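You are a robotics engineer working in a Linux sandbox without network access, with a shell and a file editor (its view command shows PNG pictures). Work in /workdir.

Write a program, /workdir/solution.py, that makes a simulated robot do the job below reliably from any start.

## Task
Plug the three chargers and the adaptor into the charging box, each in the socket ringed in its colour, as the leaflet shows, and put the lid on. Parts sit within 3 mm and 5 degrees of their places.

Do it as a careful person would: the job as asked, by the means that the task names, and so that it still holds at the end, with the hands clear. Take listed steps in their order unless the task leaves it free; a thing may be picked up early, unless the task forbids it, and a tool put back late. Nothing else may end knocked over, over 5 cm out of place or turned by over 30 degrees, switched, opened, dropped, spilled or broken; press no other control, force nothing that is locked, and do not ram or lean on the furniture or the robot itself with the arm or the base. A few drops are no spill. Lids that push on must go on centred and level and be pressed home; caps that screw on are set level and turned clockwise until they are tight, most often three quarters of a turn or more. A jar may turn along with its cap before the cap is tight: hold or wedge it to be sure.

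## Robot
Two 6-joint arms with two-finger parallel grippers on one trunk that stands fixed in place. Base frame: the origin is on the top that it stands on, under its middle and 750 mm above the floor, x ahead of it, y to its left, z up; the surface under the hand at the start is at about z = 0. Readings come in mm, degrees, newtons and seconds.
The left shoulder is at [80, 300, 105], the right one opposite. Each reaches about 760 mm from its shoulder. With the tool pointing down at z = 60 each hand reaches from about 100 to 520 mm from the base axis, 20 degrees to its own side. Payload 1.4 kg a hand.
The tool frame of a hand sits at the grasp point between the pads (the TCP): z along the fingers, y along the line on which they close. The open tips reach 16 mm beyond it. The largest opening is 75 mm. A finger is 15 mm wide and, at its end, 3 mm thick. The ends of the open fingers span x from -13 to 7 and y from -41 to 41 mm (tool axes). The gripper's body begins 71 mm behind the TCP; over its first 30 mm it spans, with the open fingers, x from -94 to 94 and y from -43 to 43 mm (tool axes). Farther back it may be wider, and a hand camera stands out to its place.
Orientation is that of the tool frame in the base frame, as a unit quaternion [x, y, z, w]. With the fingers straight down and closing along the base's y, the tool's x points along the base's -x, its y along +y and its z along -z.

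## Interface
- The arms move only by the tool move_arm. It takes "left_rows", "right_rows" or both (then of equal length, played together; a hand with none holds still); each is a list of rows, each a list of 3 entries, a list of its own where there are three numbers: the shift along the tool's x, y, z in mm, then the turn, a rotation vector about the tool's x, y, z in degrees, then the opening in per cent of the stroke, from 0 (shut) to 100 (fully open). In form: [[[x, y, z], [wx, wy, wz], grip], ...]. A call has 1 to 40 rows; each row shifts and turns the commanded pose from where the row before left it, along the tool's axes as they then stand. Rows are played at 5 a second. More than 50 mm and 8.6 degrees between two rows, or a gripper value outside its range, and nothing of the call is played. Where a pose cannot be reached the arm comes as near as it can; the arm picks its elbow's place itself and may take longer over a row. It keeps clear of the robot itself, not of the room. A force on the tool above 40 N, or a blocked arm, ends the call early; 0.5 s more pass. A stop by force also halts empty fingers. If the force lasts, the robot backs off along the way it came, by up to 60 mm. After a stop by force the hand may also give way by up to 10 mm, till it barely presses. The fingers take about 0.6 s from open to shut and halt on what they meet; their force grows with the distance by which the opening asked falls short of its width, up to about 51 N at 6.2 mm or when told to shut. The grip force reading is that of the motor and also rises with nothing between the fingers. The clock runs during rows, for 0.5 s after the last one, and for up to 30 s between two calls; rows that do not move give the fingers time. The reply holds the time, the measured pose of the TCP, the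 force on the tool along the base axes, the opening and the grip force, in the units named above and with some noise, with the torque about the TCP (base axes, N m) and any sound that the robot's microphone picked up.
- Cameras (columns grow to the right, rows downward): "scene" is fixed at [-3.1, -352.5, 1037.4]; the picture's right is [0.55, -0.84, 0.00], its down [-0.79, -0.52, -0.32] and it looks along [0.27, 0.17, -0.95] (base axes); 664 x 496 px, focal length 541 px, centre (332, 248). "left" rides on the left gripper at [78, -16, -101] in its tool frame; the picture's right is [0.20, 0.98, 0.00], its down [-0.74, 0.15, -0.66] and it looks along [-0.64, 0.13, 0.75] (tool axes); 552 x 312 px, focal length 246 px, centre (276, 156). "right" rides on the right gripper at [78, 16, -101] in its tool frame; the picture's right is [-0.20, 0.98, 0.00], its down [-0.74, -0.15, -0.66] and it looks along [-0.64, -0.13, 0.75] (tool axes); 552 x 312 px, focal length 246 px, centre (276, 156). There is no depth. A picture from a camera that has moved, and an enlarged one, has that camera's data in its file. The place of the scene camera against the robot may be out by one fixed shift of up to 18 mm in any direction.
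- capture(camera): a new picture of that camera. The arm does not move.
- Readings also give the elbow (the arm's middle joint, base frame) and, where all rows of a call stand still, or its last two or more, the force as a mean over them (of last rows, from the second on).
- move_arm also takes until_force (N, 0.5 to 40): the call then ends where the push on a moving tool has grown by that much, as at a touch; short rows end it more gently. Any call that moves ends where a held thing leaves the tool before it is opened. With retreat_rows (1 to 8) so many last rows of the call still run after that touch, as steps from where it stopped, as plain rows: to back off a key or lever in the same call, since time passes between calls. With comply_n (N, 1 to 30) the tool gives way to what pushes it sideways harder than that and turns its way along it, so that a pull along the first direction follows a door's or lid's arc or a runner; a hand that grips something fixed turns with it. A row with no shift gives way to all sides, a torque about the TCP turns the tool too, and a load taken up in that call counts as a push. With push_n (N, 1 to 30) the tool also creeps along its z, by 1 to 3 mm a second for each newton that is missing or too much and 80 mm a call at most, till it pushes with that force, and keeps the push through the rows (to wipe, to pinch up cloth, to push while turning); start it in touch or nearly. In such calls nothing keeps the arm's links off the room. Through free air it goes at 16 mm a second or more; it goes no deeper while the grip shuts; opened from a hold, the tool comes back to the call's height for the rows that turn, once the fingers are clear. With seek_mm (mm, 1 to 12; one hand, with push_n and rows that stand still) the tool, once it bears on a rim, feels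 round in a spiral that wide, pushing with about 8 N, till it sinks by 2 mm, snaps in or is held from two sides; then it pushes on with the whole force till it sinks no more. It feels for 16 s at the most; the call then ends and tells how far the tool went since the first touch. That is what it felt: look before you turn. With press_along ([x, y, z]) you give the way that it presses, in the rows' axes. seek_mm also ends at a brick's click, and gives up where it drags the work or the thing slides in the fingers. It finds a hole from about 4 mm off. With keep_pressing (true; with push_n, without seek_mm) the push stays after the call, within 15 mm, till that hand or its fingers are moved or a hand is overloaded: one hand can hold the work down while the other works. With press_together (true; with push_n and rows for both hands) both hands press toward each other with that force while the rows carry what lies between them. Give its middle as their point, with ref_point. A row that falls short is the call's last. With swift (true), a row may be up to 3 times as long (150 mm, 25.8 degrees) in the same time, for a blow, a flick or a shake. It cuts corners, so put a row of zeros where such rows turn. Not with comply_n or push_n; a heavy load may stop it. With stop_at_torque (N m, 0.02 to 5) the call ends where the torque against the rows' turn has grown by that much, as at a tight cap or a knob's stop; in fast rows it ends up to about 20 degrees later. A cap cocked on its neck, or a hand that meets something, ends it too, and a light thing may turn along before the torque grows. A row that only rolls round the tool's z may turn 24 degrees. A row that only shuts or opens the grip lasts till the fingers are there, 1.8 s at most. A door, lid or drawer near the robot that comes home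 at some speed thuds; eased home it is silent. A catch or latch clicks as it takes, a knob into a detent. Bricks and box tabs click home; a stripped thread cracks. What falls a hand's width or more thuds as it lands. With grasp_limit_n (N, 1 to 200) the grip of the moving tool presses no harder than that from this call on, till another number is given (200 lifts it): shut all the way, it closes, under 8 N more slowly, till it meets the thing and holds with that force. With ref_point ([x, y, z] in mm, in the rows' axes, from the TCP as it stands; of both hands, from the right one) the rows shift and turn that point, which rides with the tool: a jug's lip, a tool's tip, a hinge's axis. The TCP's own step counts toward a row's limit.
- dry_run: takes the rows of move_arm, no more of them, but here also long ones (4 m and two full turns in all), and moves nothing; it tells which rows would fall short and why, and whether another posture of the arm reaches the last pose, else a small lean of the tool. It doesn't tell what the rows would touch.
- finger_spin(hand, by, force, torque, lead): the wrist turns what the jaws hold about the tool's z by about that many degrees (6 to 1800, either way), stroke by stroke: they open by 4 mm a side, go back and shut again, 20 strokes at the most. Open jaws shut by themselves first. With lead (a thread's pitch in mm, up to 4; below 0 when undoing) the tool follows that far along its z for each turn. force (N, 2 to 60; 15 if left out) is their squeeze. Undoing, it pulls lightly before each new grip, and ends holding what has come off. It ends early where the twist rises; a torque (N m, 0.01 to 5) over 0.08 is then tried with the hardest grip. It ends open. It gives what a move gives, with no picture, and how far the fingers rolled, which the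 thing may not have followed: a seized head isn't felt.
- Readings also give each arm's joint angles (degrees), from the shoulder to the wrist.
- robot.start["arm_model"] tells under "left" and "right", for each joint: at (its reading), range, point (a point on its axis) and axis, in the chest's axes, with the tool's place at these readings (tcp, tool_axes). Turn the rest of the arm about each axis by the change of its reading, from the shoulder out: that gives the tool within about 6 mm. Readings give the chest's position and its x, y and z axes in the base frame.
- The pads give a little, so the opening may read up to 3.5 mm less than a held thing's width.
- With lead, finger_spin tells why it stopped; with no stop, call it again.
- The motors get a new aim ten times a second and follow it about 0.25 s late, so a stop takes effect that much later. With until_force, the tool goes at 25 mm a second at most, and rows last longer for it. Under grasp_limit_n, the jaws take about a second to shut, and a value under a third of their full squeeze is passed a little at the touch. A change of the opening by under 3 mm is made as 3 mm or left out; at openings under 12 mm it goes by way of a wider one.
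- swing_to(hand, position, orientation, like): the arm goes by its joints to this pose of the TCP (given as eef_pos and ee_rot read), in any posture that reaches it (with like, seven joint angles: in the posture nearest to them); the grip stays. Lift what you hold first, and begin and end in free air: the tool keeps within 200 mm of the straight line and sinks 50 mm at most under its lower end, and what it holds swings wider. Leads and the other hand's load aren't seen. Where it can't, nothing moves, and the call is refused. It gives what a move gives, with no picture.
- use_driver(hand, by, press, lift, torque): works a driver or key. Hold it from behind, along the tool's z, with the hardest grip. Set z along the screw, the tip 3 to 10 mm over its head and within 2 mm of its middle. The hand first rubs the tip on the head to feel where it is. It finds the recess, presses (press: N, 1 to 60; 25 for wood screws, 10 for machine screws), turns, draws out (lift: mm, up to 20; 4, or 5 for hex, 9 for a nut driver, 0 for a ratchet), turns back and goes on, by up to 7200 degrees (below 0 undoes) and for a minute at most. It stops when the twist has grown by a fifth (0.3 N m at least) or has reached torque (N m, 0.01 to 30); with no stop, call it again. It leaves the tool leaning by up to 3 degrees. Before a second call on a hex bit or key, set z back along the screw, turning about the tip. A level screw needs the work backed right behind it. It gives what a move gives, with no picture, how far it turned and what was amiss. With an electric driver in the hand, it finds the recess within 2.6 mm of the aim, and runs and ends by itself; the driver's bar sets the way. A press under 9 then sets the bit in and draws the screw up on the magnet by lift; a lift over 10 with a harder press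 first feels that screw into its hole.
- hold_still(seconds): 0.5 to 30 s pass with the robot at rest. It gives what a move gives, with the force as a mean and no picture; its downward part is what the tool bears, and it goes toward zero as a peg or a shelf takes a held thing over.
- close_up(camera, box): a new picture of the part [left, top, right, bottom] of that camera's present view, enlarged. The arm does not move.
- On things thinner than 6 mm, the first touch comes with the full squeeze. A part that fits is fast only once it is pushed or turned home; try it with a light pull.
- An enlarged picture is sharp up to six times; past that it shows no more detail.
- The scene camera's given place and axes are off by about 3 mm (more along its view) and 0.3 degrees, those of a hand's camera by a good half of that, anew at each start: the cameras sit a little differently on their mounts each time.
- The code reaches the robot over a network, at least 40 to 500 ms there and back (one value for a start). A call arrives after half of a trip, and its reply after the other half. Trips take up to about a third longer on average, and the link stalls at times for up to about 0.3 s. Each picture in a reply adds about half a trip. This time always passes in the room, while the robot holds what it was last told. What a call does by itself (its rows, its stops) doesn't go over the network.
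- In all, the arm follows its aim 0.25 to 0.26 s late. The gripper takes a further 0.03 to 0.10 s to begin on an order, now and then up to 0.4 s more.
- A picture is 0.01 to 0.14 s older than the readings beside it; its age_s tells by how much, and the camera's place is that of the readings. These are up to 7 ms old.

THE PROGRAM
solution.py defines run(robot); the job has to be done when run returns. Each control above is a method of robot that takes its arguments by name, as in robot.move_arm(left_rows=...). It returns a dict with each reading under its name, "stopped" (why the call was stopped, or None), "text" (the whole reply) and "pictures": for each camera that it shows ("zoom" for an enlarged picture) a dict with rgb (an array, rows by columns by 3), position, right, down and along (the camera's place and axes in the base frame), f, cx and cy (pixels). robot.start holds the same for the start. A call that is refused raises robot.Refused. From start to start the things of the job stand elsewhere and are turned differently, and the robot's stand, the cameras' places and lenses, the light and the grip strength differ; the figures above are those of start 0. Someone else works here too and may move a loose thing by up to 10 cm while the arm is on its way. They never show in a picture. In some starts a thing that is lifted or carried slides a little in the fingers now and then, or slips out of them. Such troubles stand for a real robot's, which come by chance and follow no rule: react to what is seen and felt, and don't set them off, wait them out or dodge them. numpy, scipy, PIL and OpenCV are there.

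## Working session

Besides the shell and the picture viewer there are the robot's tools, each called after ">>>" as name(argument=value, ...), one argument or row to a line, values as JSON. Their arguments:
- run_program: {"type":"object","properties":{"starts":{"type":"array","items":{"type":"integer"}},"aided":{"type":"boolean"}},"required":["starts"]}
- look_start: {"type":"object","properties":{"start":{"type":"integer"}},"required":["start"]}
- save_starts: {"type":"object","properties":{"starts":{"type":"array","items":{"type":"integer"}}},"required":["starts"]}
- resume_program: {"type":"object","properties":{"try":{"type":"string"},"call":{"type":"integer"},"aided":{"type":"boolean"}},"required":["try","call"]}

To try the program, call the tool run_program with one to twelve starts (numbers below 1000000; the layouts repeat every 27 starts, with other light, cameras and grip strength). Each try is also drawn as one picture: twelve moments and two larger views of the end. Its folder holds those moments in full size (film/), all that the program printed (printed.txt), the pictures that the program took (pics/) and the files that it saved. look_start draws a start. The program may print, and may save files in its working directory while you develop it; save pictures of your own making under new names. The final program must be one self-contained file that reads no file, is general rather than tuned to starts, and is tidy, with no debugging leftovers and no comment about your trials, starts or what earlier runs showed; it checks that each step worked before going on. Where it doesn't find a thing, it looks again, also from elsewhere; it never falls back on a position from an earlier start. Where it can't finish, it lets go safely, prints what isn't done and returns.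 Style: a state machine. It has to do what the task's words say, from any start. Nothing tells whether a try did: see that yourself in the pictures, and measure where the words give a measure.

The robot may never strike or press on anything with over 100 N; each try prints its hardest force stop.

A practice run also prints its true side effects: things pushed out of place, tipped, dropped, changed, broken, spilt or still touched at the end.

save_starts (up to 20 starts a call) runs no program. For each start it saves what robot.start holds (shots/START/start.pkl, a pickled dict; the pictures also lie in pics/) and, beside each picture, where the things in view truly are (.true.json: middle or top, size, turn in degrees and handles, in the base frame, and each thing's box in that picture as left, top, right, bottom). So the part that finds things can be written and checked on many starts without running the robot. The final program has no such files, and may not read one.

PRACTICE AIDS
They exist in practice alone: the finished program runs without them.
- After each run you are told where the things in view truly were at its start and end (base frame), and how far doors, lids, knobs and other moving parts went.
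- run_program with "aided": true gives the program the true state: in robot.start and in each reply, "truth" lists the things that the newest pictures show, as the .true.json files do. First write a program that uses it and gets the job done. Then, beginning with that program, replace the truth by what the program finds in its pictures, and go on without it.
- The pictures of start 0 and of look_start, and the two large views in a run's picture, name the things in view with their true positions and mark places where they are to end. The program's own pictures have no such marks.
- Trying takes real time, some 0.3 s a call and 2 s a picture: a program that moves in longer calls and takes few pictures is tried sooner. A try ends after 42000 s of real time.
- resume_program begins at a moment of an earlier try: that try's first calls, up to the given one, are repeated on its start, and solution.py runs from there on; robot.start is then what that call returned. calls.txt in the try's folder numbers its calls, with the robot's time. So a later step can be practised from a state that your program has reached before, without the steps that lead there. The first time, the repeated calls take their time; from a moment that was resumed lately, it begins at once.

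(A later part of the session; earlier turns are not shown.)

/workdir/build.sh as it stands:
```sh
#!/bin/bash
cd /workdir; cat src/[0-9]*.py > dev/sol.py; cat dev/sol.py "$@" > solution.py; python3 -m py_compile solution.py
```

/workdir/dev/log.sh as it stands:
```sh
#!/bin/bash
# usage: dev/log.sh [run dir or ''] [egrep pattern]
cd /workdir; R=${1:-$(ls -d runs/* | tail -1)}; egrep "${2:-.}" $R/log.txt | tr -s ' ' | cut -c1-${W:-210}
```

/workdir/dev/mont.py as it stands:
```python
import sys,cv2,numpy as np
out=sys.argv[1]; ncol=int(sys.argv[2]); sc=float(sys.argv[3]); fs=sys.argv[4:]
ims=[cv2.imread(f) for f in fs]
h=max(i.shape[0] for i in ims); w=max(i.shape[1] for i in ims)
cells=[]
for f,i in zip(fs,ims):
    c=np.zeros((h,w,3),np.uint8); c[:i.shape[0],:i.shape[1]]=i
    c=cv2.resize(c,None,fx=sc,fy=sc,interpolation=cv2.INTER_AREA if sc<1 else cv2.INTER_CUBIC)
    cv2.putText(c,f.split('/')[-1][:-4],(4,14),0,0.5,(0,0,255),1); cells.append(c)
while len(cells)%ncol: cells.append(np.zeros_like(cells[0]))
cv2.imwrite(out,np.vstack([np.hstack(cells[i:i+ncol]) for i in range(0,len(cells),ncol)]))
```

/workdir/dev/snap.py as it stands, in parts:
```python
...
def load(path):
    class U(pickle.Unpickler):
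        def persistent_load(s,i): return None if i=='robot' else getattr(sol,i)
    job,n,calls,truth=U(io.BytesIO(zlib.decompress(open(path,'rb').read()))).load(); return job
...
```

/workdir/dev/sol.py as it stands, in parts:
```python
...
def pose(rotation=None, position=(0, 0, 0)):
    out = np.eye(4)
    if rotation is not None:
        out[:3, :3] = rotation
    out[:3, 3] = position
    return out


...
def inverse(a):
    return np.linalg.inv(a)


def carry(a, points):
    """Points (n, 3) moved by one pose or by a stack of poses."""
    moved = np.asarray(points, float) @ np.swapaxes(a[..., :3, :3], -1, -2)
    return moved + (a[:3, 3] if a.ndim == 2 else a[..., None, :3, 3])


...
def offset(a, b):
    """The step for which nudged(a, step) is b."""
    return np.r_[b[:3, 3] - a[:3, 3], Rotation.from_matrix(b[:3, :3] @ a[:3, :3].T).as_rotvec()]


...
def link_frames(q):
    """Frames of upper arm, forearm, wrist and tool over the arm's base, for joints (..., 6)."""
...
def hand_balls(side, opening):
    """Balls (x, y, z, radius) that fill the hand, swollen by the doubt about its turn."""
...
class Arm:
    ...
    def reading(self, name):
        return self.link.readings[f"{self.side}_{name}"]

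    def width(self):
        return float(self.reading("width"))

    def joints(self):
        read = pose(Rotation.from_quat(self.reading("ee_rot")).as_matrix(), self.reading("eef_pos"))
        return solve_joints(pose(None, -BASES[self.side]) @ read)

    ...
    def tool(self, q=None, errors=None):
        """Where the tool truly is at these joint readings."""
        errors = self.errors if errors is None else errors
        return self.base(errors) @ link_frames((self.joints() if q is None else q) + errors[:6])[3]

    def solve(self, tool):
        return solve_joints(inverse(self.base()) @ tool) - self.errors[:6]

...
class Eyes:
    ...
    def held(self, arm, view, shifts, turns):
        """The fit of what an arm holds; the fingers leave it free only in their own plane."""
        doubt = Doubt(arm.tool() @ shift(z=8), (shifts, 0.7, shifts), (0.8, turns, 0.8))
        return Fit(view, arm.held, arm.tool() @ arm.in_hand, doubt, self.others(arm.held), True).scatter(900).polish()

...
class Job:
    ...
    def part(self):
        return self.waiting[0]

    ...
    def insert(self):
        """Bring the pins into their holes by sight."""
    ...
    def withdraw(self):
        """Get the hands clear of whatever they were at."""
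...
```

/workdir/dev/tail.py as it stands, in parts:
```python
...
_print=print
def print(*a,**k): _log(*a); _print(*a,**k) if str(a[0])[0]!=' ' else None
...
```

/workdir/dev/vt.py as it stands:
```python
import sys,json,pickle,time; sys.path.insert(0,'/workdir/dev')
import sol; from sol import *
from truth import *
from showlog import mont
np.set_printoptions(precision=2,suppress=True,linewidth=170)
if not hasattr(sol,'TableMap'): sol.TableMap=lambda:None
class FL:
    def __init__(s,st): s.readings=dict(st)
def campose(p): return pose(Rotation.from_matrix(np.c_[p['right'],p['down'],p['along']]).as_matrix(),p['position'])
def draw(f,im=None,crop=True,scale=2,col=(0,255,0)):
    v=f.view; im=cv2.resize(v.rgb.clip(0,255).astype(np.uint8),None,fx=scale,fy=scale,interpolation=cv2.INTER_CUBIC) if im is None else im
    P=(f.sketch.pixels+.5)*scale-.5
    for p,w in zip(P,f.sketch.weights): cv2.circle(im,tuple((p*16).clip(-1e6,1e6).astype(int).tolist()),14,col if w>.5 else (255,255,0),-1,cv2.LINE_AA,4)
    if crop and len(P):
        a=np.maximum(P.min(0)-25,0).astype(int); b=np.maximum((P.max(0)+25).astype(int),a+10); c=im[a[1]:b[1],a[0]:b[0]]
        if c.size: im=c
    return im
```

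>>> run_program(
  starts=[0,2,4,5],
  aided=true,
)

```text
start 0: the program ran to its end; ended at 611 s after 282 calls; force stops 0; side effects: none; picture: runs/027_start0/film.png
truly, at the start (base frame, mm): blue charger middle [458.0, -412.0, 35.0], turned 169.0 degrees; black charger middle [404.0, -156.0, 17.0], turned -29.0 degrees; pink charger middle [121.0, -169.0, 14.0], turned -29.0 degrees; grey adaptor middle [263.0, -419.0, 25.0], turned -22.0 degrees; charging box lid middle [234.0, 124.0, 18.0], turned 11.0 degrees; camera body middle [337.0, 334.0, 18.0], turned -78.0 degrees; battery cover middle [350.0, 250.0, 8.0], turned -105.0 degrees; charger holder middle [344.0, -391.0, 14.0], turned -101.0 degrees; charging box cord middle [543.0, -348.0, 21.0]; camera battery middle [230.0, 260.0, 14.0], turned -15.0 degrees; steel thumb nut middle [225.0, 350.0, 8.0], turned 90.0 degrees; charging box middle [270.0, -120.0, 41.0], turned -90.0 degrees; leaflet middle [559.0, 490.0, 133.0], turned -90.0 degrees; leaflet middle [594.0, -55.0, 133.0], turned -91.0 degrees; charging box plug middle [687.0, -420.0, 160.0], turned -90.0 degrees; wrist cuff middle [235.0, 640.0, 44.0], turned -82.0 degrees
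truly, at the end (base frame, mm): blue charger middle [444.0, -319.0, 17.0], turned 1.0 degrees; black charger middle [404.0, -156.0, 17.0], turned -29.0 degrees; pink charger middle [121.0, -169.0, 14.0], turned -29.0 degrees; grey adaptor middle [263.0, -419.0, 25.0], turned -22.0 degrees; charging box lid middle [234.0, 124.0, 18.0], turned 11.0 degrees; charger holder middle [344.0, -391.0, 14.0], turned -101.0 degrees; steel thumb nut middle [225.0, 350.0, 8.0], turned 90.0 degrees; wrist cuff middle [235.0, 640.0, 44.0], turned -82.0 degrees; camera body middle [337.0, 334.0, 18.0], turned -78.0 degrees; camera battery middle [230.0, 260.0, 14.0], turned -15.0 degrees; charging box middle [270.0, -120.0, 41.0], turned -90.0 degrees; battery cover middle [350.0, 250.0, 8.0], turned -105.0 degrees; camera bracket middle [356.0, 688.0, 9.0], turned -96.0 degrees; charging box cord middle [543.0, -348.0, 21.0]; leaflet middle [559.0, 490.0, 133.0], turned -90.0 degrees; charging box plug middle [687.0, -420.0, 160.0], turned -90.0 degrees
setback insert the right arm was stopped on its way: stopped in row 9 (right hand): the held thing left the tool; the commanded pose is now the measured one; setback withdraw the blue part has slipped out; setback choose the blue part cannot be taken where it lies; setback choose the blue part cannot be taken where it lies; setback choose the blue part cannot be taken where it lies; setback scout not found: blue; setback choose the blue part cannot be taken where it lies; setback choose the blue part cannot be taken where it lies; setback choose the blue part cannot be taken where it lies; setback choose the blue part cannot be taken where it lies; setback choose the blue part cannot be taken where it lies; Giving up: the blue part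 cannot be taken where it lies.
Not done: the blue part, the black part, the pink part, the grey part, the lid part.

start 2: the program ran to its end; ended at 1013 s after 503 calls; force stops 0; side effects: none; picture: runs/027_start2/film.png
truly, at the start (base frame, mm): blue charger middle [277.0, -638.0, 13.0], turned 63.0 degrees; black charger middle [156.0, -498.0, 17.0], turned -98.0 degrees; pink charger middle [1.0, -572.0, 14.0], turned -163.0 degrees; grey adaptor middle [354.0, -307.0, 20.0], turned -57.0 degrees; charging box lid middle [257.0, -83.0, 18.0], turned -7.0 degrees; leaflet middle [510.0, 290.0, 133.0], turned -90.0 degrees; leaflet middle [544.0, -280.0, 133.0], turned -90.0 degrees; charging box middle [220.0, -320.0, 41.0], turned -90.0 degrees; camera body middle [287.0, 134.0, 18.0], turned -78.0 degrees; camera bracket middle [306.0, 488.0, 9.0], turned -96.0 degrees; battery cover middle [300.0, 50.0, 8.0], turned -105.0 degrees; steel thumb nut middle [175.0, 150.0, 8.0], turned 90.0 degrees; charging box cord middle [493.0, -548.0, 21.0]; charger holder middle [264.0, -553.0, 14.0], turned -90.0 degrees; camera battery middle [180.0, 60.0, 14.0], turned -15.0 degrees
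truly, at the end (base frame, mm): blue charger middle [217.0, -231.0, 42.0], turned 91.0 degrees; black charger middle [215.0, -658.0, 17.0], turned -90.0 degrees; pink charger middle [1.0, -572.0, 14.0], turned -163.0 degrees; grey adaptor middle [354.0, -307.0, 20.0], turned -57.0 degrees; charging box lid middle [257.0, -83.0, 18.0], turned -7.0 degrees; charging box middle [218.0, -320.0, 41.0], turned -89.0 degrees; charger holder middle [264.0, -553.0, 14.0], turned -90.0 degrees; leaflet middle [544.0, -280.0, 133.0], turned -90.0 degrees; steel thumb nut middle [175.0, 150.0, 8.0], turned 90.0 degrees; charging box cord middle [493.0, -547.0, 21.0]; leaflet middle [510.0, 290.0, 133.0], turned -90.0 degrees; camera body middle [287.0, 134.0, 18.0], turned -78.0 degrees; camera battery middle [180.0, 60.0, 14.0], turned -15.0 degrees; battery cover middle [300.0, 50.0, 8.0], turned -105.0 degrees
setback take the black part is not where it was; setback take the fingers met something at the black part; setback take the fingers met something at the black part; setback take the fingers met something at the black part; setback take the fingers met something at the black part; setback take the fingers met something at the black part; setback take the fingers met something at the black part; setback set_down the black part gets no nearer to its place; Giving up: the black part gets no nearer to its place.
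Not done: the black part, the pink part, the grey part, the lid part.

start 4: the program ran to its end; ended at 820 s after 434 calls; force stops 0; side effects: none; picture: runs/027_start4/film.png
truly, at the start (base frame, mm): blue charger middle [148.0, 36.0, 13.0], turned 31.0 degrees; black charger middle [129.0, -114.0, 17.0], turned 25.0 degrees; pink charger middle [448.0, 135.0, 14.0], turned -17.0 degrees; grey adaptor middle [268.0, -272.0, 20.0], turned 173.0 degrees; charging box lid middle [294.0, 307.0, 18.0], turned -5.0 degrees; charger holder middle [320.0, -155.0, 14.0], turned -90.0 degrees; battery cover middle [350.0, 450.0, 8.0], turned -105.0 degrees; charging box cord middle [543.0, -148.0, 21.0]; leaflet middle [596.0, 163.0, 133.0], turned -92.0 degrees; camera battery middle [230.0, 460.0, 14.0], turned -15.0 degrees; charging box middle [270.0, 80.0, 41.0], turned -90.0 degrees; camera body middle [337.0, 534.0, 18.0], turned -78.0 degrees; charging box plug middle [687.0, -220.0, 160.0], turned -90.0 degrees; leaflet middle [559.0, 690.0, 133.0], turned -90.0 degrees
truly, at the end (base frame, mm): blue charger middle [270.0, 168.0, 42.0], turned -90.0 degrees; charging box lid middle [269.0, 80.0, 94.0], turned -90.0 degrees; camera battery middle [230.0, 460.0, 14.0], turned -15.0 degrees; battery cover middle [350.0, 450.0, 8.0], turned -105.0 degrees; camera body middle [337.0, 534.0, 18.0], turned -78.0 degrees; charger holder middle [320.0, -154.0, 14.0], turned -90.0 degrees; charging box cord middle [543.0, -148.0, 21.0]; charging box middle [270.0, 80.0, 41.0], turned -90.0 degrees; leaflet middle [559.0, 690.0, 133.0], turned -90.0 degrees
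setback insert the right arm cannot reach its aim; setback take the fingers met something at the grey part;

start 5: the program ran to its end; ended at 307 s after 198 calls; force stops 0; side effects: none; picture: runs/027_start5/film.png
truly, at the start (base frame, mm): blue charger middle [333.0, -147.0, 35.0], turned 171.0 degrees; black charger middle [259.0, -268.0, 17.0], turned -7.0 degrees; pink charger middle [268.0, -136.0, 37.0], turned 171.0 degrees; grey adaptor middle [440.0, 69.0, 20.0], turned -49.0 degrees; charging box lid middle [293.0, 330.0, 18.0], turned -171.0 degrees; battery cover middle [350.0, 450.0, 8.0], turned -105.0 degrees; charging box cord middle [543.0, -148.0, 21.0]; leaflet middle [594.0, 120.0, 133.0], turned -90.0 degrees; charging box middle [270.0, 80.0, 41.0], turned -90.0 degrees; camera body middle [337.0, 534.0, 18.0], turned -78.0 degrees; charger holder middle [218.0, -128.0, 14.0], turned -99.0 degrees; charging box plug middle [687.0, -220.0, 160.0], turned -90.0 degrees; steel thumb nut middle [225.0, 550.0, 8.0], turned 90.0 degrees; leaflet middle [559.0, 690.0, 133.0], turned -90.0 degrees
truly, at the end (base frame, mm): blue charger middle [270.0, 168.0, 43.0], turned -90.0 degrees; black charger middle [302.0, -270.0, 17.0], turned 171.0 degrees; pink charger middle [268.0, -136.0, 37.0], turned 171.0 degrees; grey adaptor middle [440.0, 69.0, 20.0], turned -49.0 degrees; charging box lid middle [293.0, 330.0, 18.0], turned -171.0 degrees; camera battery middle [230.0, 460.0, 14.0], turned -15.0 degrees; steel thumb nut middle [225.0, 550.0, 8.0], turned 90.0 degrees; battery cover middle [350.0, 450.0, 8.0], turned -105.0 degrees; camera body middle [337.0, 534.0, 18.0], turned -78.0 degrees; charger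 holder middle [218.0, -128.0, 14.0], turned -99.0 degrees; charging box cord middle [543.0, -148.0, 21.0]; wrist cuff middle [235.0, 840.0, 44.0], turned -82.0 degrees; charging box middle [270.0, 80.0, 41.0], turned -90.0 degrees; leaflet middle [559.0, 690.0, 133.0], turned -90.0 degrees
setback insert the right arm cannot reach its aim; setback insert the right arm cannot reach its aim; setback insert the right arm cannot reach its aim; setback insert the right arm cannot reach its aim; setback insert the right arm cannot reach its aim; setback insert the right arm cannot reach its aim; setback insert the right arm cannot reach its aim; setback insert the right arm cannot reach its aim; setback insert the right arm cannot reach its aim; setback insert the right arm cannot reach its aim; setback insert the right arm cannot reach its aim; Giving up: the right arm cannot reach its aim.
Not done: the black part, the pink part, the grey part, the lid part.
```

```bash
cd /workdir
W=200 dev/log.sh runs/027_start0 | egrep -v ' cal | errors ' | grep -n -m1 -B22 -A28 'SETBACK' | cut -d- -f2- | cut -c1-200
```

```text
[39] identify blue m0.67 sh0.58 st0.91 li0.94 ha0.02 pin7/0.00 moved [-0.1 -0.3 -0.6] [-0.5 0.3 -0.8] err [ 5.1 -0.7 -6.4]
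[39] == choose t=35 real=76
[39] == inspect t=35 real=77
[42] fit box m0.66 sh0.63 st0.84 li0.96 moved [-4. -1.5 5.5] [-0.1 1.9 0.5] err [-3.5 -0.6 5.5]
[44] fit box m0.72 sh0.86 st0.83 li0.94 moved [0.9 2.3 2. ] [1. 0.1 0.3] err [1.3 3.2 2. ]
[46] fit box m0.67 sh0.61 st0.88 li0.95 moved [ 0.9 -2.9 0.3] [-0.1 0.2 0. ] err [ 1.4 -2.1 0.3]
[49] fit box m0.64 sh0.65 st0.82 li0.94 moved [ 1. -1.9 -2.2] [-0.2 -0.5 -0.3] err [ 1.5 -1.1 -2.2]
[51] fit box m0.67 sh0.62 st0.86 li0.96 moved [ 0.1 2. -0. ] [ 0.2 -0.2 0.3] err [ 0.6 2.9 -0. ]
[53] fit box m0.70 sh0.64 st0.89 li0.97 moved [-0.6 2.7 0.3] [-0.1 0.1 0.2] err [-0.2 3.6 0.3]
[56] fit holder m0.53 sh0.86 st0.74 li0.72 moved [-2.3 -0.1 0.7] [-0.4 0.3 -0. ] err [-1. -0.1 0.7]
[57] identify blue m0.75 sh0.70 st0.98 li0.89 ha0.05 pin0/0.00 moved [ 0.4 -0.3 0.6] [-0. -0.7 -2.2] err [-1. -0.1 0.3]
[57] == choose t=93 real=110
[57] == take blue right w34 tilt -14 q[-15. 33. -14. 70. -14. 84.] t=93 real=111
[60] fit blue m0.67 sh0.70 st0.90 li0.88 ha0.06 pin0/0.00 moved [ 0.2 -0.5 -0. ] [-0.2 -0.3 1. ] err [-0.8 -0.6 0.2]
[63] settle 3 [ 0.6 -0.5 -1.1] [0.3 0.3 0. ]
[64] move {'until_force': 14} [ 0.8 -0.8 0.2] [0. 0.3 0.2] []
[65] fit blue m0.67 sh0.70 st0.89 li0.90 ha0.06 pin0/0.00 moved [ 0. -0.1 0.2] [-0. 0. 0.2] err [-0.7 -0.7 0.4]
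[66] settle 1 [ 0.1 -0.1 -2.3] [ 0. 0.2 -0. ]
[69] held blue m0.61 sh0.78 st0.77 li0.89 ha0.00 pin16/0.08 moved [0.1 0.3 0.9] [ 0.3 0.3 -0.1] err [-0.7 0.3 0.9] true [460.0, -413.0, 67.0] 0
[69] == bring t=108 real=122
[69] == insert socket [270. -31. 34.] tilt -14 q[ 51. 14. 11. 57. -10. 49.] t=108 real=123
[70] move {} [ 0.7 -1.6 0.5] [ 0. 0.2 -0.2] ['stopped in row 9 (right hand): the held thing left the tool; the commanded pose is now the measured one']
57:[70] !! SETBACK the right arm was stopped on its way: stopped in row 9 (right hand): the held thing left the tool; the commanded pose is now the measured one
[70] == withdraw t=112 real=126
[74] !! SETBACK the blue part has slipped out
[74] == withdraw t=116 real=129
[79] == choose t=123 real=133
[79] == survey t=123 real=133
[83] identify blue m0.24 sh0.85 st0.67 li0.85 ha0.06 pin24/0.01 moved [ 0.8 0.6 -1.1] [-0.4 -1.4 -0. ] err [-211.8 586.9 2.6]
[84] identify blue m0.67 sh0.68 st0.88 li0.93 ha0.06 pin41/0.77 moved [ 0.1 -0. -1.7] [-0.6 0.2 1.7] err [ 8.3 -0.2 -13.6]
[84] == choose t=127 real=142
[84] == inspect t=127 real=148
[87] fit holder m0.53 sh0.34 st0.84 li0.98 moved [-0. 0.2 0.2] [ 0.2 -0. 0.1] err [-1. 0.1 0.9]
[88] identify blue m0.80 sh0.92 st0.94 li0.97 ha0.09 pin37/0.82 moved [ 0. -0. 0.1] [-0.3 -0. -1.1] err [-1.3 0.6 -1. ]
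[88] == choose t=143 real=158
[88] !! SETBACK the blue part cannot be taken where it lies
[88] == withdraw t=143 real=164
[92] == choose t=156 real=171
[92] == survey t=156 real=171
[96] identify blue m0.22 sh0.85 st0.66 li0.85 ha0.08 pin24/0.00 moved [ 1. 1.2 -0.9] [-0.5 -1.6 0.1] err [-211. 589.3 -1.4]
[97] identify blue m-0.00 sh0.45 st0.47 li0.23 ha0.08 pin48/0.64 moved [0.5 0.2 1. ] [-0. -0.1 -1.1] err [-181.8 293.8 10.3]
[98] identify blue m0.54 sh0.53 st0.86 li0.93 ha0.06 pin22/0.67 moved [ -7.3 -0.3 -10. ] [-1.6 4.4 0.3] err [ 15.4 0.2 -28.9]
[99] identify blue m-0.09 sh0.97 st0.51 li0.15 ha0.06 pin48/0.36 moved [ 0.6 -0.5 0.6] [-0.1 0. -1.2] err [-95. 563.2 -2.1]
[99] == choose t=161 real=188
[99] == inspect t=161 real=194
[102] fit holder m0.53 sh0.36 st0.82 li0.98 moved [-0.3 0.1 -0.1] [ 0.2 -0. 0.1] err [-1.4 0.2 0.7]
[103] identify blue m0.81 sh0.92 st0.95 li0.97 ha0.10 pin36/0.86 moved [-0.2 0. -1. ] [0.1 0. 0.3] err [-1.8 0.8 -0.5]
[103] == choose t=180 real=203
[103] !! SETBACK the blue part cannot be taken where it lies
[103] == withdraw t=180 real=209
[107] == choose t=194 real=215
```

```bash
cd /workdir && W=200 dev/log.sh runs/027_start5 | egrep -v ' cal | errors ' | grep -m2 -B16 'SETBACK' | cut -c1-200; echo; W=200 dev/log.sh runs/027_start4 | egrep -v ' cal | errors ' | grep -m2 -B9 -A4 'SETBACK' | cut -c1-200
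```

```text
[119] move {'until_force': 8} [-0.2 -1.1 0.8] [-0.1 0.3 -0.2] []
[122] == choose t=205 real=212
[122] == inspect t=205 real=213
[125] fit holder m0.33 sh0.34 st0.76 li0.56 moved [-0.5 -0.3 -0.1] [-0.4 0.1 0. ] err [ 2.7 -1.8 0.2]
[126] identify black m0.56 sh0.56 st0.90 li0.99 ha0.30 pin0/0.00 moved [-0.3 0.8 -3. ] [ 0.5 -0. -0.6] err [ 3.3 0.9 -3.4]
[126] == choose t=216 real=222
[126] == take black right w40 tilt -19 q[ 29. 5. 25. 49. 14. -51.] t=216 real=223
[129] fit black m0.44 sh0.57 st0.89 li0.66 ha0.27 pin0/0.00 moved [ 0.6 -0.8 -0.4] [-0.1 0.1 -0.5] err [ 4. 0.1 -3.8]
[130] settle 1 [ 0. -0.7 -0.8] [0.1 0.2 0.2]
[131] move {'until_force': 14} [0.6 0.6 0.9] [-0.2 -0.4 -0.4] []
[132] fit black m0.46 sh0.48 st0.91 li0.68 ha0.21 pin0/0.00 moved [-0.6 1. 0. ] [ 0. 0.1 -0.2] err [ 3.4 1. -3.7]
[134] settle 2 [ 1.3 -0.1 2.7] [-0. -0.4 -0.1]
[137] held black m0.49 sh0.67 st0.79 li0.64 ha0.00 pin7/0.20 moved [-0.3 0.2 0.5] [-0.6 0.1 0.1] err [ 3.2 0.6 -2.3] true [319.0, -145.0, 68.0] 1
[137] held black m0.51 sh0.74 st0.80 li0.63 ha0.00 pin7/0.25 moved [0.1 0.4 0.4] [-0.6 -0.3 -0.1] err [ 3.5 0.7 -2.4] true [319.0, -145.0, 68.0] 1
[137] == bring t=231 real=234
[137] == insert socket [271. 117. 33.] tilt -19 q[ 65. 43. -31. 70. -17. 63.] t=231 real=235
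[137] !! SETBACK the right arm cannot reach its aim
[137] == withdraw t=231 real=235
[142] held black m0.62 sh0.74 st0.82 li0.83 ha0.00 pin7/0.24 moved [ 0.3 -0.1 0. ] [-0.3 -0.4 -0.1] err [ 3.5 1.2 -2.6] true [320.0, -145.0, 122.0] 1
[142] == choose t=238 real=242
[142] == bring t=238 real=242
[142] == insert socket [271. 117. 33.] tilt -19 q[ 65. 42. -30. 69. -17. 63.] t=238 real=243
[142] !! SETBACK the right arm cannot reach its aim

[169] fit black m0.40 sh0.69 st0.73 li0.78 ha0.21 pin0/0.00 moved [0.6 1.1 3.3] [ 0. -0.3 -0.2] err [-0.5 1.1 -0.8]
[173] settle 4 [0.9 0.1 0.9] [-0. -0.4 0.2]
[174] move {'until_force': 14} [1.6 0.5 0.1] [0.2 0.1 0.2] []
[175] fit black m0.32 sh0.55 st0.65 li0.74 ha0.15 pin0/0.00 moved [-0.3 1.3 0.3] [ 0. -0.2 0.3] err [-0.8 2.4 -0.5]
[176] settle 1 [-0. 1. -0.3] [ 0.1 -0.1 0.1]
[179] held black m0.39 sh0.67 st0.65 li0.69 ha0.00 pin15/0.37 moved [ 0.1 -0.3 0.7] [-0.9 -0.3 0.1] err [-1.1 3.1 0.5] true [360.0, -155.0, 62.0] 1
[179] held black m0.42 sh0.69 st0.67 li0.70 ha0.00 pin18/0.56 moved [-0.4 -2.4 1.6] [-4.1 -0.4 0.1] err [-1.6 1.7 1.4] true [360.0, -155.0, 62.0] 1
[179] == bring t=361 real=327
[179] == insert socket [271. 115. 34.] tilt -23 q[ 65. 41. -27. 69. -20. 63.] t=361 real=328
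[179] !! SETBACK the right arm cannot reach its aim
[179] == withdraw t=361 real=328
[184] held black m0.50 sh0.69 st0.68 li0.89 ha0.00 pin17/0.56 moved [-0.1 -1.2 0.5] [-1.6 -0.4 -0.5] err [-1.8 0.6 0.4] true [362.0, -154.0, 114.0] 2
[184] held black m0.53 sh0.69 st0.70 li0.90 ha0.00 pin18/0.64 moved [-0.4 -2.2 0.9] [-3.3 -0.2 -0.3] err [-2. -0.1 0.8] true [362.0, -154.0, 114.0] 2
[184] == choose t=369 real=335
--
[285] == next_part t=543 real=528
[285] == choose t=543 real=528
[285] == inspect t=543 real=530
[288] identify grey m0.69 sh1.00 st0.88 li0.99 ha0.26 pin48/0.87 moved [ 0. -0.2 0.3] [-0.1 0.2 0.1] err [-1.2 -1.7 -0.5]
[288] == choose t=552 real=537
[288] == take grey right w66 tilt 1 q[-3. -6. 44. 56. 1. 94.] t=552 real=539
[291] fit grey m0.53 sh0.79 st0.81 li0.66 ha0.05 pin13/0.59 moved [ 0. -0.7 0.7] [-0.3 -0.2 0.2] err [-1.2 -2.3 0.3]
[292] settle 1 [ 0.8 -0.3 0.6] [-0. -0.2 0.3]
[293] move {'until_force': 14} [-2.2 -1.7 -0.5] [0.1 0. 0.5] ["stopped in row 7 (right hand): the force on the tool changed by as much as was asked; the commanded pose now lies on the row's line, as f
[293] !! SETBACK the fingers met something at the grey part
[293] == withdraw t=563 real=546
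[297] == choose t=570 real=550
[297] == inspect t=570 real=553
[300] identify grey m0.63 sh0.99 st0.75 li0.99 ha0.12 pin48/0.75 moved [ 0.2 -0.4 -0.5] [-0.6 -0. -0. ] err [-2.4 -2. -0.2]
```

```bash
cd /workdir && W=230 dev/log.sh runs/027_start2 | egrep -v ' cal | errors |== (choose|bring|withdraw)' | grep -m3 -B14 'SETBACK' | cut -c1-190; dev/log.sh runs/027_start2 '== (take|set_d|scout|sweep|survey)' | cut -c1-110
```

```text
[206] == push_home t=394 real=397
[208] move {} [ 0.7 -1.1 10.7] [0.4 0. 1. ] []
[209] move {} [ 1.3 0.5 17.1] [0.2 0.3 0.7] []
[210] move {} [ 1.2 -0.5 24.2] [ 1.4 -0.1 1.3] []
[211] move {} [ 1.2 -2.1 29.5] [ 2.1 -0.1 0.7] []
[212] move {} [ 2.5 -3. 30.7] [ 3.7 -0.3 0.7] ['heard: snap']
[216] == check_plug t=416 real=421
[217] fit blue m0.62 sh0.70 st0.95 li0.84 ha0.24 pin0/0.00 moved [-2.3 0.5 -1.8] [0.4 0.4 0.6] err [ 3.9 -0.8 -1.2]
[217] == next_part t=416 real=422
[217] == inspect t=416 real=429
[220] fit holder m0.49 sh0.26 st0.85 li0.96 moved [-2.5 -2.3 -1. ] [-0.3 -0. 0. ] err [-4. -6.5 1.4]
[221] identify black m0.54 sh1.00 st0.94 li0.99 ha0.68 pin48/0.88 moved [-0. 0.1 0.7] [0.1 0. 1.1] err [-3.5 -4.2 -0.4]
[221] == take black right w40 tilt 4 q[-77. -12. 51. 55. 4. 107.] t=433 real=444
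[224] fit black m-0.43 sh0.90 st0.12 li0.36 ha0.38 pin48/0.01 moved [ 1.5 -4.7 -0.3] [-0. -0. -0.7] err [ 87. -39.8 -0.8]
[224] !! SETBACK the black part is not where it was
[228] == survey t=451 real=454
[232] identify black m0.27 sh0.82 st0.58 li0.86 ha0.34 pin18/0.66 moved [-0.9 -0. 0.5] [ 0. -0.1 -0.7] err [224.3 601. -8.4]
[233] identify black m0.51 sh0.84 st0.86 li0.60 ha0.12 pin20/0.69 moved [-2.9 5.3 5.1] [-0. 0.1 0.9] err [ 2.4 -9.5 -5.4]
[234] identify black m-0.15 sh0.62 st0.30 li0.95 ha0.61 pin0/0.00 moved [ 1. -0.1 -0.3] [0. 0.1 3.4] err [-24.6 234.2 -1.3]
[235] identify black m0.36 sh0.77 st0.65 li0.89 ha0.12 pin8/0.00 moved [ 4.5 -2.1 -5.8] [-0.2 0.3 0.1] err [237.1 521.9 -3.1]
[236] identify black m0.09 sh0.36 st0.60 li0.98 ha0.33 pin0/0.00 moved [ 0.2 0.3 -0.7] [ 0.4 -0.5 1.6] err [ 370.7 -351.3 19.1]
[237] identify black m0.09 sh0.39 st0.62 li0.86 ha0.15 pin2/0.01 moved [-1.4 1.7 -7.8] [ 0.1 -25.2 -0. ] err [-26.5 114.5 -4.7]
[237] == inspect t=459 real=483
[240] identify black m0.53 sh1.00 st0.94 li0.99 ha0.72 pin48/0.89 moved [-0.2 -0.1 1.3] [-0.1 -0. -0.1] err [-4.4 -2.3 0.4]
[240] == take black right w40 tilt 36 q[-130. 3. 54. 59. 29. 48.] t=484 real=493
[243] fit black m0.54 sh1.00 st0.89 li0.99 ha0.61 pin48/0.78 moved [ 0.2 -0.9 0. ] [0.1 0. 0.5] err [-4.2 -3.3 0.4]
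[247] settle 4 [-0.7 -0.7 0.7] [-0.3 0.2 0.1]
[248] move {'until_force': 14} [0.6 0.1 0.6] [ 0.3 -0.1 0. ] []
[248] !! SETBACK the fingers met something at the black part
[252] == inspect t=505 real=505
[255] identify black m0.52 sh1.00 st0.92 li0.99 ha0.69 pin48/0.85 moved [ 0. -0.3 0.8] [-0.1 0. -0.1] err [-4.3 -2. 0.6]
[255] == take black right w40 tilt 36 q[-130. 3. 54. 59. 30. 47.] t=510 real=512
[258] fit black m0.51 sh1.00 st0.88 li0.99 ha0.64 pin48/0.76 moved [-0.2 -0.9 -0.2] [0.1 0. 0.5] err [-4.5 -3. 0.3]
[262] settle 4 [0.5 0.2 0.4] [-0.1 -0. 0.2]
[263] move {'until_force': 14} [-0.7 -0.1 1.9] [0.4 0. 0.2] []
[263] !! SETBACK the fingers met something at the black part
[1] == survey t=0 real=1
[60] == scout t=74 real=124
[134] == take blue right w34 tilt -6 q[-53. 40. -15. 64. 3. -32.] t=252 real=260
[144] == set_down table [ 217. -660. 13.] tilt -6 q[-69. 27. 5. 63. -6. 107.] t=271 real=276
[157] == take blue right w34 tilt 36 q[-86. 28. 18. 46. 36. 90.] t=303 real=309
[166] == set_down holder [ 292. -556. 26.] tilt -55 q[-27. 1. 45. 15. -47. 43.] t=318 real=320
[181] == take blue right w34 tilt -15 q[-45. 16. 11. 55. -10. 39.] t=350 real=353
[221] == take black right w40 tilt 4 q[-77. -12. 51. 55. 4. 107.] t=433 real=444
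[228] == survey t=451 real=454
[240] == take black right w40 tilt 36 q[-130. 3. 54. 59. 29. 48.] t=484 real=493
[255] == take black right w40 tilt 36 q[-130. 3. 54. 59. 30. 47.] t=510 real=512
[270] == take black right w40 tilt 37 q[-130. 4. 53. 60. 30. 47.] t=536 real=533
[292] == take black right w40 tilt -8 q[-93. -20. 55. 61. -8. 90.] t=563 real=580
[307] == take black right w40 tilt 16 q[-117. -14. 56. 57. 15. 65.] t=608 real=603
[323] == take black right w40 tilt -15 q[-86. -22. 55. 58. 14. -83.] t=646 real=630
[337] == take black right w40 tilt -3 q[-75. -18. 54. 57. 3. -71.] t=676 real=654
[350] == set_down table [ 221. -660. 17.] tilt -5 q[-62. 31. -2. 63. 4. -66.] t=699 real=673
[363] == take black right w40 tilt -4 q[-62. 31. -2. 63. 3. -67.] t=727 real=702
[373] == set_down table [ 221. -660. 17.] tilt -5 q[-62. 31. -2. 62. 4. -67.] t=748 real=719
[386] == take black right w40 tilt -4 q[-62. 31. -2. 63. 4. -66.] t=776 real=744
[396] == set_down table [ 221. -660. 17.] tilt -5 q[-62. 31. -1. 62. 5. -67.] t=795 real=760
[409] == take black right w40 tilt -4 q[-62. 31. -1. 62. 3. -63.] t=822 real=787
[419] == set_down table [ 221. -660. 17.] tilt -5 q[-62. 32. -2. 63. 4. -67.] t=841 real=803
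[430] == take black right w40 tilt -5 q[-62. 30. -1. 62. 4. -67.] t=865 real=827
[441] == set_down table [ 221. -660. 17.] tilt -6 q[-62. 32. -2. 62. 5. -67.] t=886 real=845
[454] == take black right w40 tilt -4 q[-62. 31. -2. 63. 3. -65.] t=914 real=874
[465] == set_down table [ 221. -660. 17.] tilt -6 q[-63. 31. -1. 61. 6. -67.] t=936 real=892
[478] == take black right w40 tilt -5 q[-62. 30. -1. 62. 4. -66.] t=963 real=921
[489] == set_down table [ 221. -660. 17.] tilt -6 q[-63. 31. -1. 61. 5. -67.] t=984 real=937
```

```bash
cd /workdir && ls runs/027_start2/film; python3 dev/mont.py view/m.png 2 0.85 runs/027_start0/f088* runs/027_start2/film/00* runs/027_start2/film/08* runs/027_start2/film/11*
```

```text
00_0s.png
01_26s.png
02_72s.png
03_104s.png
04_156s.png
05_252s.png
06_350s.png
07_510s.png
08_606s.png
09_715s.png
10_879s.png
11_1013s.png
```

View /workdir/view/m.png

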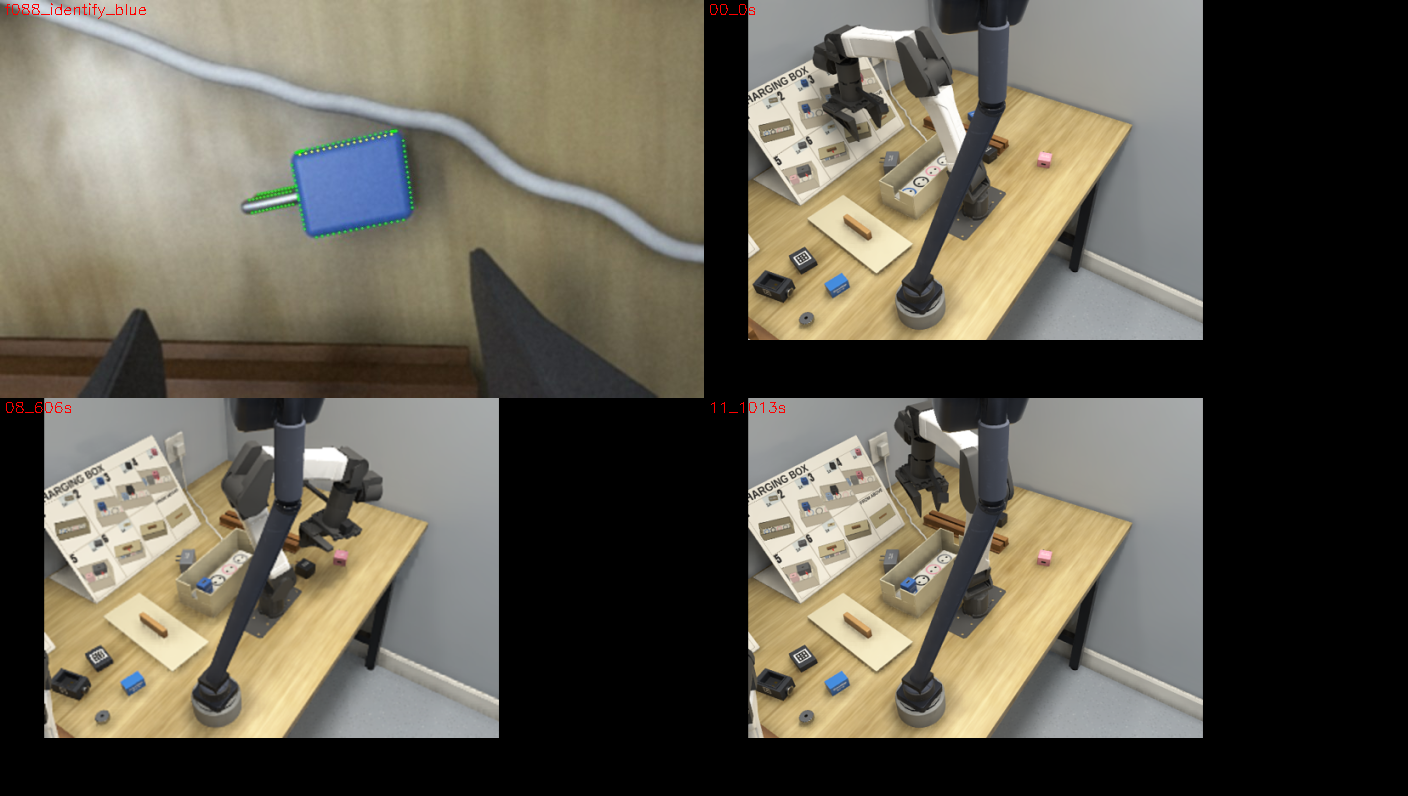

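```bash
cd /workdir && sed -n '246,250p' runs/027_start2/calls.txt | cut -c1-400; cat dev/snap.py; cat > /tmp/a.py <<'EOF'
import sys; sys.path.insert(0,'/workdir/dev')
from refit import *
import glob
for p in sorted(glob.glob('/workdir/runs/027_start2/snap_*withdraw.bin'))+sorted(glob.glob('/workdir/runs/027_start4/snap_*withdraw.bin')):
    j=snap.load(p); a=j.arm
    if j.part.pose is None: continue
    g=j.part.pose@j.grasp.frame
    print(p[-22:],'goal',g[:3,3],'tool-goal',offset(g,a.tool())[:3],np.degrees(offset(g,a.tool())[3:]),'aimed-goal',offset(g,a.tool(a.aimed))[:3],'q',np.degrees(a.joints()),'aimq',np.degrees(a.aimed),'read',a.reading('eef_pos'))
EOF
python3 /tmp/a.py
```

```text
246 495.7 s move_arm
247 497.1 s move_arm
248 498.4 s move_arm
249 500.2 s move_arm
250 501.6 s move_arm
import sys,pickle,zlib,io; sys.path.insert(0,'/workdir/dev')
import sol; from sol import *
np.set_printoptions(precision=1,suppress=True,linewidth=170)
def load(path):
    class U(pickle.Unpickler):
        def persistent_load(s,i): return None if i=='robot' else getattr(sol,i)
    job,n,calls,truth=U(io.BytesIO(zlib.decompress(open(path,'rb').read()))).load(); return job
def tilt(T): return round(math.degrees(math.atan2(T[2,0],-T[2,2])))
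def chain(job,p=None):
    w=job.world; p=p or job.part; keep=p.pose; out=''
    r=Regrasps(w,p,True,0)
    for k in range(5):
        c,arm,g=r.first_grasp()
        if not np.isfinite(c): out+=' NONE'; break
        c2,stn=r.next_station(arm,g); c0=grasp_costs(w,arm,p,[Station('table',p.pose)],[g])[0,0]; c1=grasp_costs(w,arm,p,[stn],[g])[0,0]
        out+=f"\n ({c:.1f}) {arm.side[0].upper()} w{g.width} {tilt(p.pose@g.frame)}[{c0:.1f}] > {stn.kind} {stn.pose[:2,3].round()} yaw {heading(stn.pose):.0f} {tilt(stn.pose@g.frame)}[{c1:.1f}] q{np.degrees(arm.solve(stn.pose@g.frame)).round()}"; p.pose=stn.pose
        if stn.final: break
    p.pose=keep; return out
if __name__=='__main__':
    for f in sys.argv[1:]: print(f,chain(load(f)))
/snap_248_withdraw.bin goal [  49.9 -468.6   22.2] tool-goal [-1.2 -1.2 31.2] [-0.1 -0.1 -0.1] aimed-goal [ 1.3 -2.1 -2.2] q [-129.8   -1.    49.    68.3   29.3   47.8] aimq [-128.     5.5   51.8   59.4   29.    45.9] read [75.7, -452.9, 58.1]
/snap_263_withdraw.bin goal [  49.6 -468.3   22.1] tool-goal [-0.4 -0.3 34.6] [-0.1  0.1  0. ] aimed-goal [ 18.2  -7.3 -15.4] q [-129.9   -1.9   48.9   69.1   29.4   47.3] aimq [-124.2   13.2   51.6   56.    33.1   43.7] read [76.2, -451.8, 61.3]
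/snap_278_withdraw.bin goal [  50.3 -468.3   22.2] tool-goal [-6.5  1.9 40.2] [ 0.7  2.  -1.5] aimed-goal [ 26.5  -7.5 -18. ] q [-131.3   -3.3   48.    71.    28.2   47.8] aimq [-124.3   15.1   53.5   53.5   37.1   42.5] read [71.0, -449.9, 66.9]
/snap_300_withdraw.bin goal [  54.  -467.9   22.6] tool-goal [ 4.1 -1.9 37.2] [-0.3 -0.5  0. ] aimed-goal [ -4.   -2.8 -29.2] q [-92.6 -22.6  47.3  70.1  -7.3  90.6] aimq [-80.5 -14.3  57.9  54.6 -21.7  98.3] read [75.7, -447.5, 57.3]
/snap_315_withdraw.bin goal [  52.3 -468.    22.9] tool-goal [-0.3 -0.8 41.6] [-0.  -1.6 -1.6] aimed-goal [  1.4   3.4 -18.2] q [-118.2  -17.8   49.1   68.5   16.5   65. ] aimq [-110.6  -13.9   58.4   52.5    9.1   65.1] read [76.9, -449.2, 64.4]
/snap_330_withdraw.bin goal [  55.4 -468.6   23.3] tool-goal [ 1.2 -2.4 17.6] [-0.7 -0.3  0.1] aimed-goal [ 0.5 -3.2  5.9] q [-85.2 -23.3  51.7  61.3  14.2 -81.9] aimq [-84.6 -22.5  54.1  58.1  13.3 -82. ] read [71.4, -454.0, 37.7]
/snap_179_withdraw.bin goal [ 363.1 -153.    53.6] tool-goal [-4.  -2.  23.6] [-0.5  1.3 -0.2] aimed-goal [-4.  -2.  23.6] q [ 21.1  14.5   9.2  63.1  21.6 -67.8] aimq [ 21.1  14.5   9.2  63.1  21.6 -67.8] read [360.6, -158.8, 72.9]
/snap_293_withdraw.bin goal [ 267.9 -264.9   26.3] tool-goal [ 1.9 -0.4 32. ] [-0.1 -0.2  0. ] aimed-goal [ 1.9 -0.4 32. ] q [-2.7 -8.4 38.7 63.6  0.8 93.4] aimq [-2.7 -8.4 38.7 63.6  0.8 93.4] read [271.3, -263.8, 54.8]
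```

```bash
cd /workdir && cat dev/resume.sh; cat > dev/extra.py <<'EOF'
def _patch(job):
    r=job.link.robot; a=job.arm
    rep=r.dry_run(right_rows=[[[0,0,0],[0,0,0],70]])
    _print({k:v for k,v in rep.items() if k!='pictures' and k!='truth'})
    rep=r.move_arm(right_rows=[[[0,0,0],[0,0,0],70]]*3)
    _print(rep['text'][:1500])
    return job.report
EOF
dev/resume.sh runs/027_start2/snap_248_withdraw.bin dev/extra.py
```

```text
#!/bin/bash
# usage: dev/resume.sh runs/010_start1/snap_048_insert.bin [extra.py] -> builds solution.py that resumes from this snapshot
cd /workdir; echo "_SNAP='$(base64 -w0 $1)'" > /tmp/snap.py; shift; ./build.sh dev/tail.py /tmp/snap.py "$@"
```

>>> resume_program(
  try="027_start2",
  call=248,
  aided=true,
)

```text
start 2: the program ran to its end; ended at 501 s after 2 calls; force stops 0; side effects: none; picture: runs/028_start2/film.png
truly, at the start (base frame, mm): blue charger middle [277.0, -638.0, 13.0], turned 63.0 degrees; black charger middle [156.0, -498.0, 17.0], turned -98.0 degrees; pink charger middle [1.0, -572.0, 14.0], turned -163.0 degrees; grey adaptor middle [354.0, -307.0, 20.0], turned -57.0 degrees; charging box lid middle [257.0, -83.0, 18.0], turned -7.0 degrees; leaflet middle [510.0, 290.0, 133.0], turned -90.0 degrees; leaflet middle [544.0, -280.0, 133.0], turned -90.0 degrees; charging box middle [220.0, -320.0, 41.0], turned -90.0 degrees; camera body middle [287.0, 134.0, 18.0], turned -78.0 degrees; camera bracket middle [306.0, 488.0, 9.0], turned -96.0 degrees; battery cover middle [300.0, 50.0, 8.0], turned -105.0 degrees; steel thumb nut middle [175.0, 150.0, 8.0], turned 90.0 degrees; charging box cord middle [493.0, -548.0, 21.0]; charger holder middle [264.0, -553.0, 14.0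], turned -90.0 degrees; camera battery middle [180.0, 60.0, 14.0], turned -15.0 degrees
truly, at the end (base frame, mm): blue charger middle [217.0, -231.0, 42.0], turned 91.0 degrees; black charger middle [67.0, -467.0, 17.0], turned -97.0 degrees; pink charger middle [1.0, -572.0, 14.0], turned -163.0 degrees; grey adaptor middle [354.0, -307.0, 20.0], turned -57.0 degrees; charging box lid middle [257.0, -83.0, 18.0], turned -7.0 degrees; camera bracket middle [306.0, 488.0, 9.0], turned -96.0 degrees; charging box middle [218.0, -320.0, 41.0], turned -89.0 degrees; charger holder middle [264.0, -553.0, 14.0], turned -90.0 degrees; steel thumb nut middle [175.0, 150.0, 8.0], turned 90.0 degrees; leaflet middle [510.0, 290.0, 133.0], turned -90.0 degrees; camera body middle [287.0, 134.0, 18.0], turned -78.0 degrees; camera battery middle [180.0, 60.0, 14.0], turned -15.0 degrees; battery cover middle [300.0, 50.0, 8.0], turned -105.0 degrees; charging box cord middle [493.0, -547.0, 21.0]
{'stopped': None, 'text': 'every row is in reach', 'every row is in reach': ''}
clock: 500.7
left_eef_pos: [189.9, 454.3, 189.1]
left_ee_rot: [-0.424, 0.904, 0.024, 0.054]
left_wrist_force: [0.6, 0.9, 0.5]
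left_mean force: [0.57, 0.36, 0.36]
left_ft_torque: [0.0, -0.03, -0.01]
left_width: 75.0
left_finger_force: 0.0
left_joint angles: [-50.1, -10.0, 0.0, 98.1, 85.1, 89.8, 0.2]
left_elbow: [43.2, 279.9, 365.0]
right_eef_pos: [75.7, -452.7, 57.3]
right_ee_rot: [0.943, -0.033, 0.33, -0.003]
right_wrist_force: [-0.4, 0.4, 0.7]
right_mean force: [0.12, 0.34, 0.86]
right_ft_torque: [0.04, 0.02, -0.03]
right_width: 53.0
right_finger_force: 0.0
right_joint angles: [-129.7, -0.9, 0.0, 139.1, 68.1, 60.7, 47.4]
right_elbow: [50.0, -312.0, 369.1]
right joints allow a turn about the tool's z of: [0.0, -70.0]
chest position: [0.1, 0.2, 105.0]
chest axes: [[1.0, 0.0, 0.0], [0.0, 1.0, 0.0], [0.0, 0.0, 1.0]]
Not done: the black part, the pink part, the grey part, the lid part.
```

```bash
cd /workdir && cat > /tmp/a.py <<'EOF'
import sys; sys.path.insert(0,'/workdir/dev')
from refit import *
import glob
def info(side,q,w):
    up,fore,wr,tool=link_frames(q)
    hb=hand_balls(side,w); hb[:,3]-=0.025*np.linalg.norm(hb[:,:3],axis=1); P=carry(tool,hb[:,:3]); R=hb[:,3]
    def seg(P,a,b):
        t=((P-a)@(b-a)/((b-a)@(b-a))).clip(0,1); return np.linalg.norm(P-a-t[:,None]*(b-a),axis=1)
    d1=seg(P,np.zeros(3),np.array([0,0,105.]))-R; d2=seg(P,up[:3,3],fore[:3,3])-R
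    ax=carry(tool,[(-44,0,-166),(-44,0,-70),(0,0,0)])
    return f'q{np.degrees(q).round()} base {d1.min():.0f} at {hb[d1.argmin(),:3].round()} upper {d2.min():.0f} at {hb[d2.argmin(),:3].round()} axis pts r {np.hypot(*ax[:,:2].T).round()} z {ax[:,2].round()}',d1.min(),d2.min()
print('stalled')
for p in sorted(glob.glob('/workdir/runs/027_start2/snap_*withdraw.bin')):
    j=snap.load(p); a=j.arm
    if j.part.pose is None: continue
    print(info(a.side,a.joints(),a.width())[0])
print('reached')
L=[]
for p in glob.glob('/workdir/runs/02[2-7]*/snap_*.bin'):
    if 'withdraw' in p and 'start2' in p: continue
    try: j=snap.load(p)
    except Exception: continue
    if 'bring' in p and j.arm.held is not None:
        a=j.arm; q=a.solve(a.held.pose@inverse(a.in_hand))
        if np.isfinite(q).all(): L.append(info(a.side,q,a.width()))
for k in (1,2):
    for l in sorted(L,key=lambda l:l[k])[:5]: print(l[0])
    print()
EOF
python3 /tmp/a.py
```

```text
stalled
q[-130.   -1.   49.   68.   29.   48.] base 102 at [ -4. -41. -54.] upper 86 at [ -4. -41. -54.] axis pts r [191. 161. 154.] z [161.  85.  58.]
q[-130.   -2.   49.   69.   29.   47.] base 101 at [ -4. -41. -54.] upper 84 at [ -4. -41. -54.] axis pts r [190. 160. 153.] z [164.  89.  61.]
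q[-131.   -3.   48.   71.   28.   48.] base 99 at [ -4. -41. -54.] upper 83 at [ -4. -41. -54.] axis pts r [189. 159. 150.] z [172.  96.  67.]
q[-93. -23.  47.  70.  -7.  91.] base 101 at [-28. -41. -54.] upper 81 at [-28. -41. -54.] axis pts r [160. 153. 148.] z [227. 132.  57.]
q[-118.  -18.   49.   68.   17.   65.] base 98 at [-16. -41. -54.] upper 80 at [-28. -41. -54.] axis pts r [167. 154. 150.] z [207. 116.  64.]
q[-85. -23.  52.  61.  14. -82.] base 104 at [ -4.  41. -54.] upper 84 at [ -4.  41. -64.] axis pts r [160. 162. 154.] z [209. 116.  38.]
reached
q[-14.  -0.  57.  60.  29.  49.] base 81 at [-16. -43. -54.] upper 71 at [ -4. -43. -64.] axis pts r [169. 139. 139.] z [130.  55.  28.]
q[ 7. -3. 40. 50.  0. -6.] base 107 at [  88.  -18. -112.] upper 85 at [  88.  -18. -112.] axis pts r [242. 248. 208.] z [198. 102.  29.]
q[ 38. -25.  63.  42.  44. -72.] base 108 at [  88.   18. -112.] upper 99 at [ -7.  30. -80.] axis pts r [151. 177. 185.] z [167.  99.  19.]
q[-75. -19.  53.  58.   4. -72.] base 111 at [ -7.  30. -80.] upper 91 at [ -7.  30. -80.] axis pts r [170. 166. 153.] z [194.  98.  26.]
q[ 0.  1. 35. 50.  1.  7.] base 122 at [  88.  -18. -112.] upper 98 at [  88.  -18. -112.] axis pts r [265. 271. 233.] z [199. 103.  31.]

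q[-14.  -0.  57.  60.  29.  49.] base 81 at [-16. -43. -54.] upper 71 at [ -4. -43. -64.] axis pts r [169. 139. 139.] z [130.  55.  28.]
q[ 7. -3. 40. 50.  0. -6.] base 107 at [  88.  -18. -112.] upper 85 at [  88.  -18. -112.] axis pts r [242. 248. 208.] z [198. 102.  29.]
q[-75. -19.  53.  58.   4. -72.] base 111 at [ -7.  30. -80.] upper 91 at [ -7.  30. -80.] axis pts r [170. 166. 153.] z [194.  98.  26.]
q[ 0.  1. 35. 50.  1.  7.] base 122 at [  88.  -18. -112.] upper 98 at [  88.  -18. -112.] axis pts r [265. 271. 233.] z [199. 103.  31.]
q[ 38. -25.  63.  42.  44. -72.] base 108 at [  88.   18. -112.] upper 99 at [ -7.  30. -80.] axis pts r [151. 177. 185.] z [167.  99.  19.]
```

```bash
cd /workdir && cat > dev/extra.py <<'EOF'
def _patch(job):
    r=job.link.robot; a=job.arm; R=a.tool()[:3,:3]
    def row(v,w=(0,0,0)): return [(R.T@v).tolist(),list(w),70]
    for name,rows in (('down',[row((0,0,-10))]*2),('up',[row((0,0,10))]*4),('roll',[row((0,0,0),(0,0,8))]*2),('in',[row((0,20,0))]*2),('inup',[row((0,0,40)),row((0,20,0)),row((0,20,0))]),('out',[row((0,-20,0))]*2)):
        _print(name,r.dry_run(right_rows=rows)['text'][:600])
    for v in ((0,-5,0),(0,-5,0),(0,-5,0),(0,-10,0)):
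        rep=r.move_arm(right_rows=[row(v),row((0,0,0)),row((0,0,0))]); _print(rep['right_eef_pos'],rep['right_wrist_force'],rep['stopped'],[l for l in rep['text'].split('\n') if 'allow' in l or not l.startswith(('left','right','chest','clock'))])
        if rep['right_eef_pos'][2]<40: break
    return job.report
EOF
dev/resume.sh runs/027_start2/snap_248_withdraw.bin dev/extra.py
```

```text
(no output)
```

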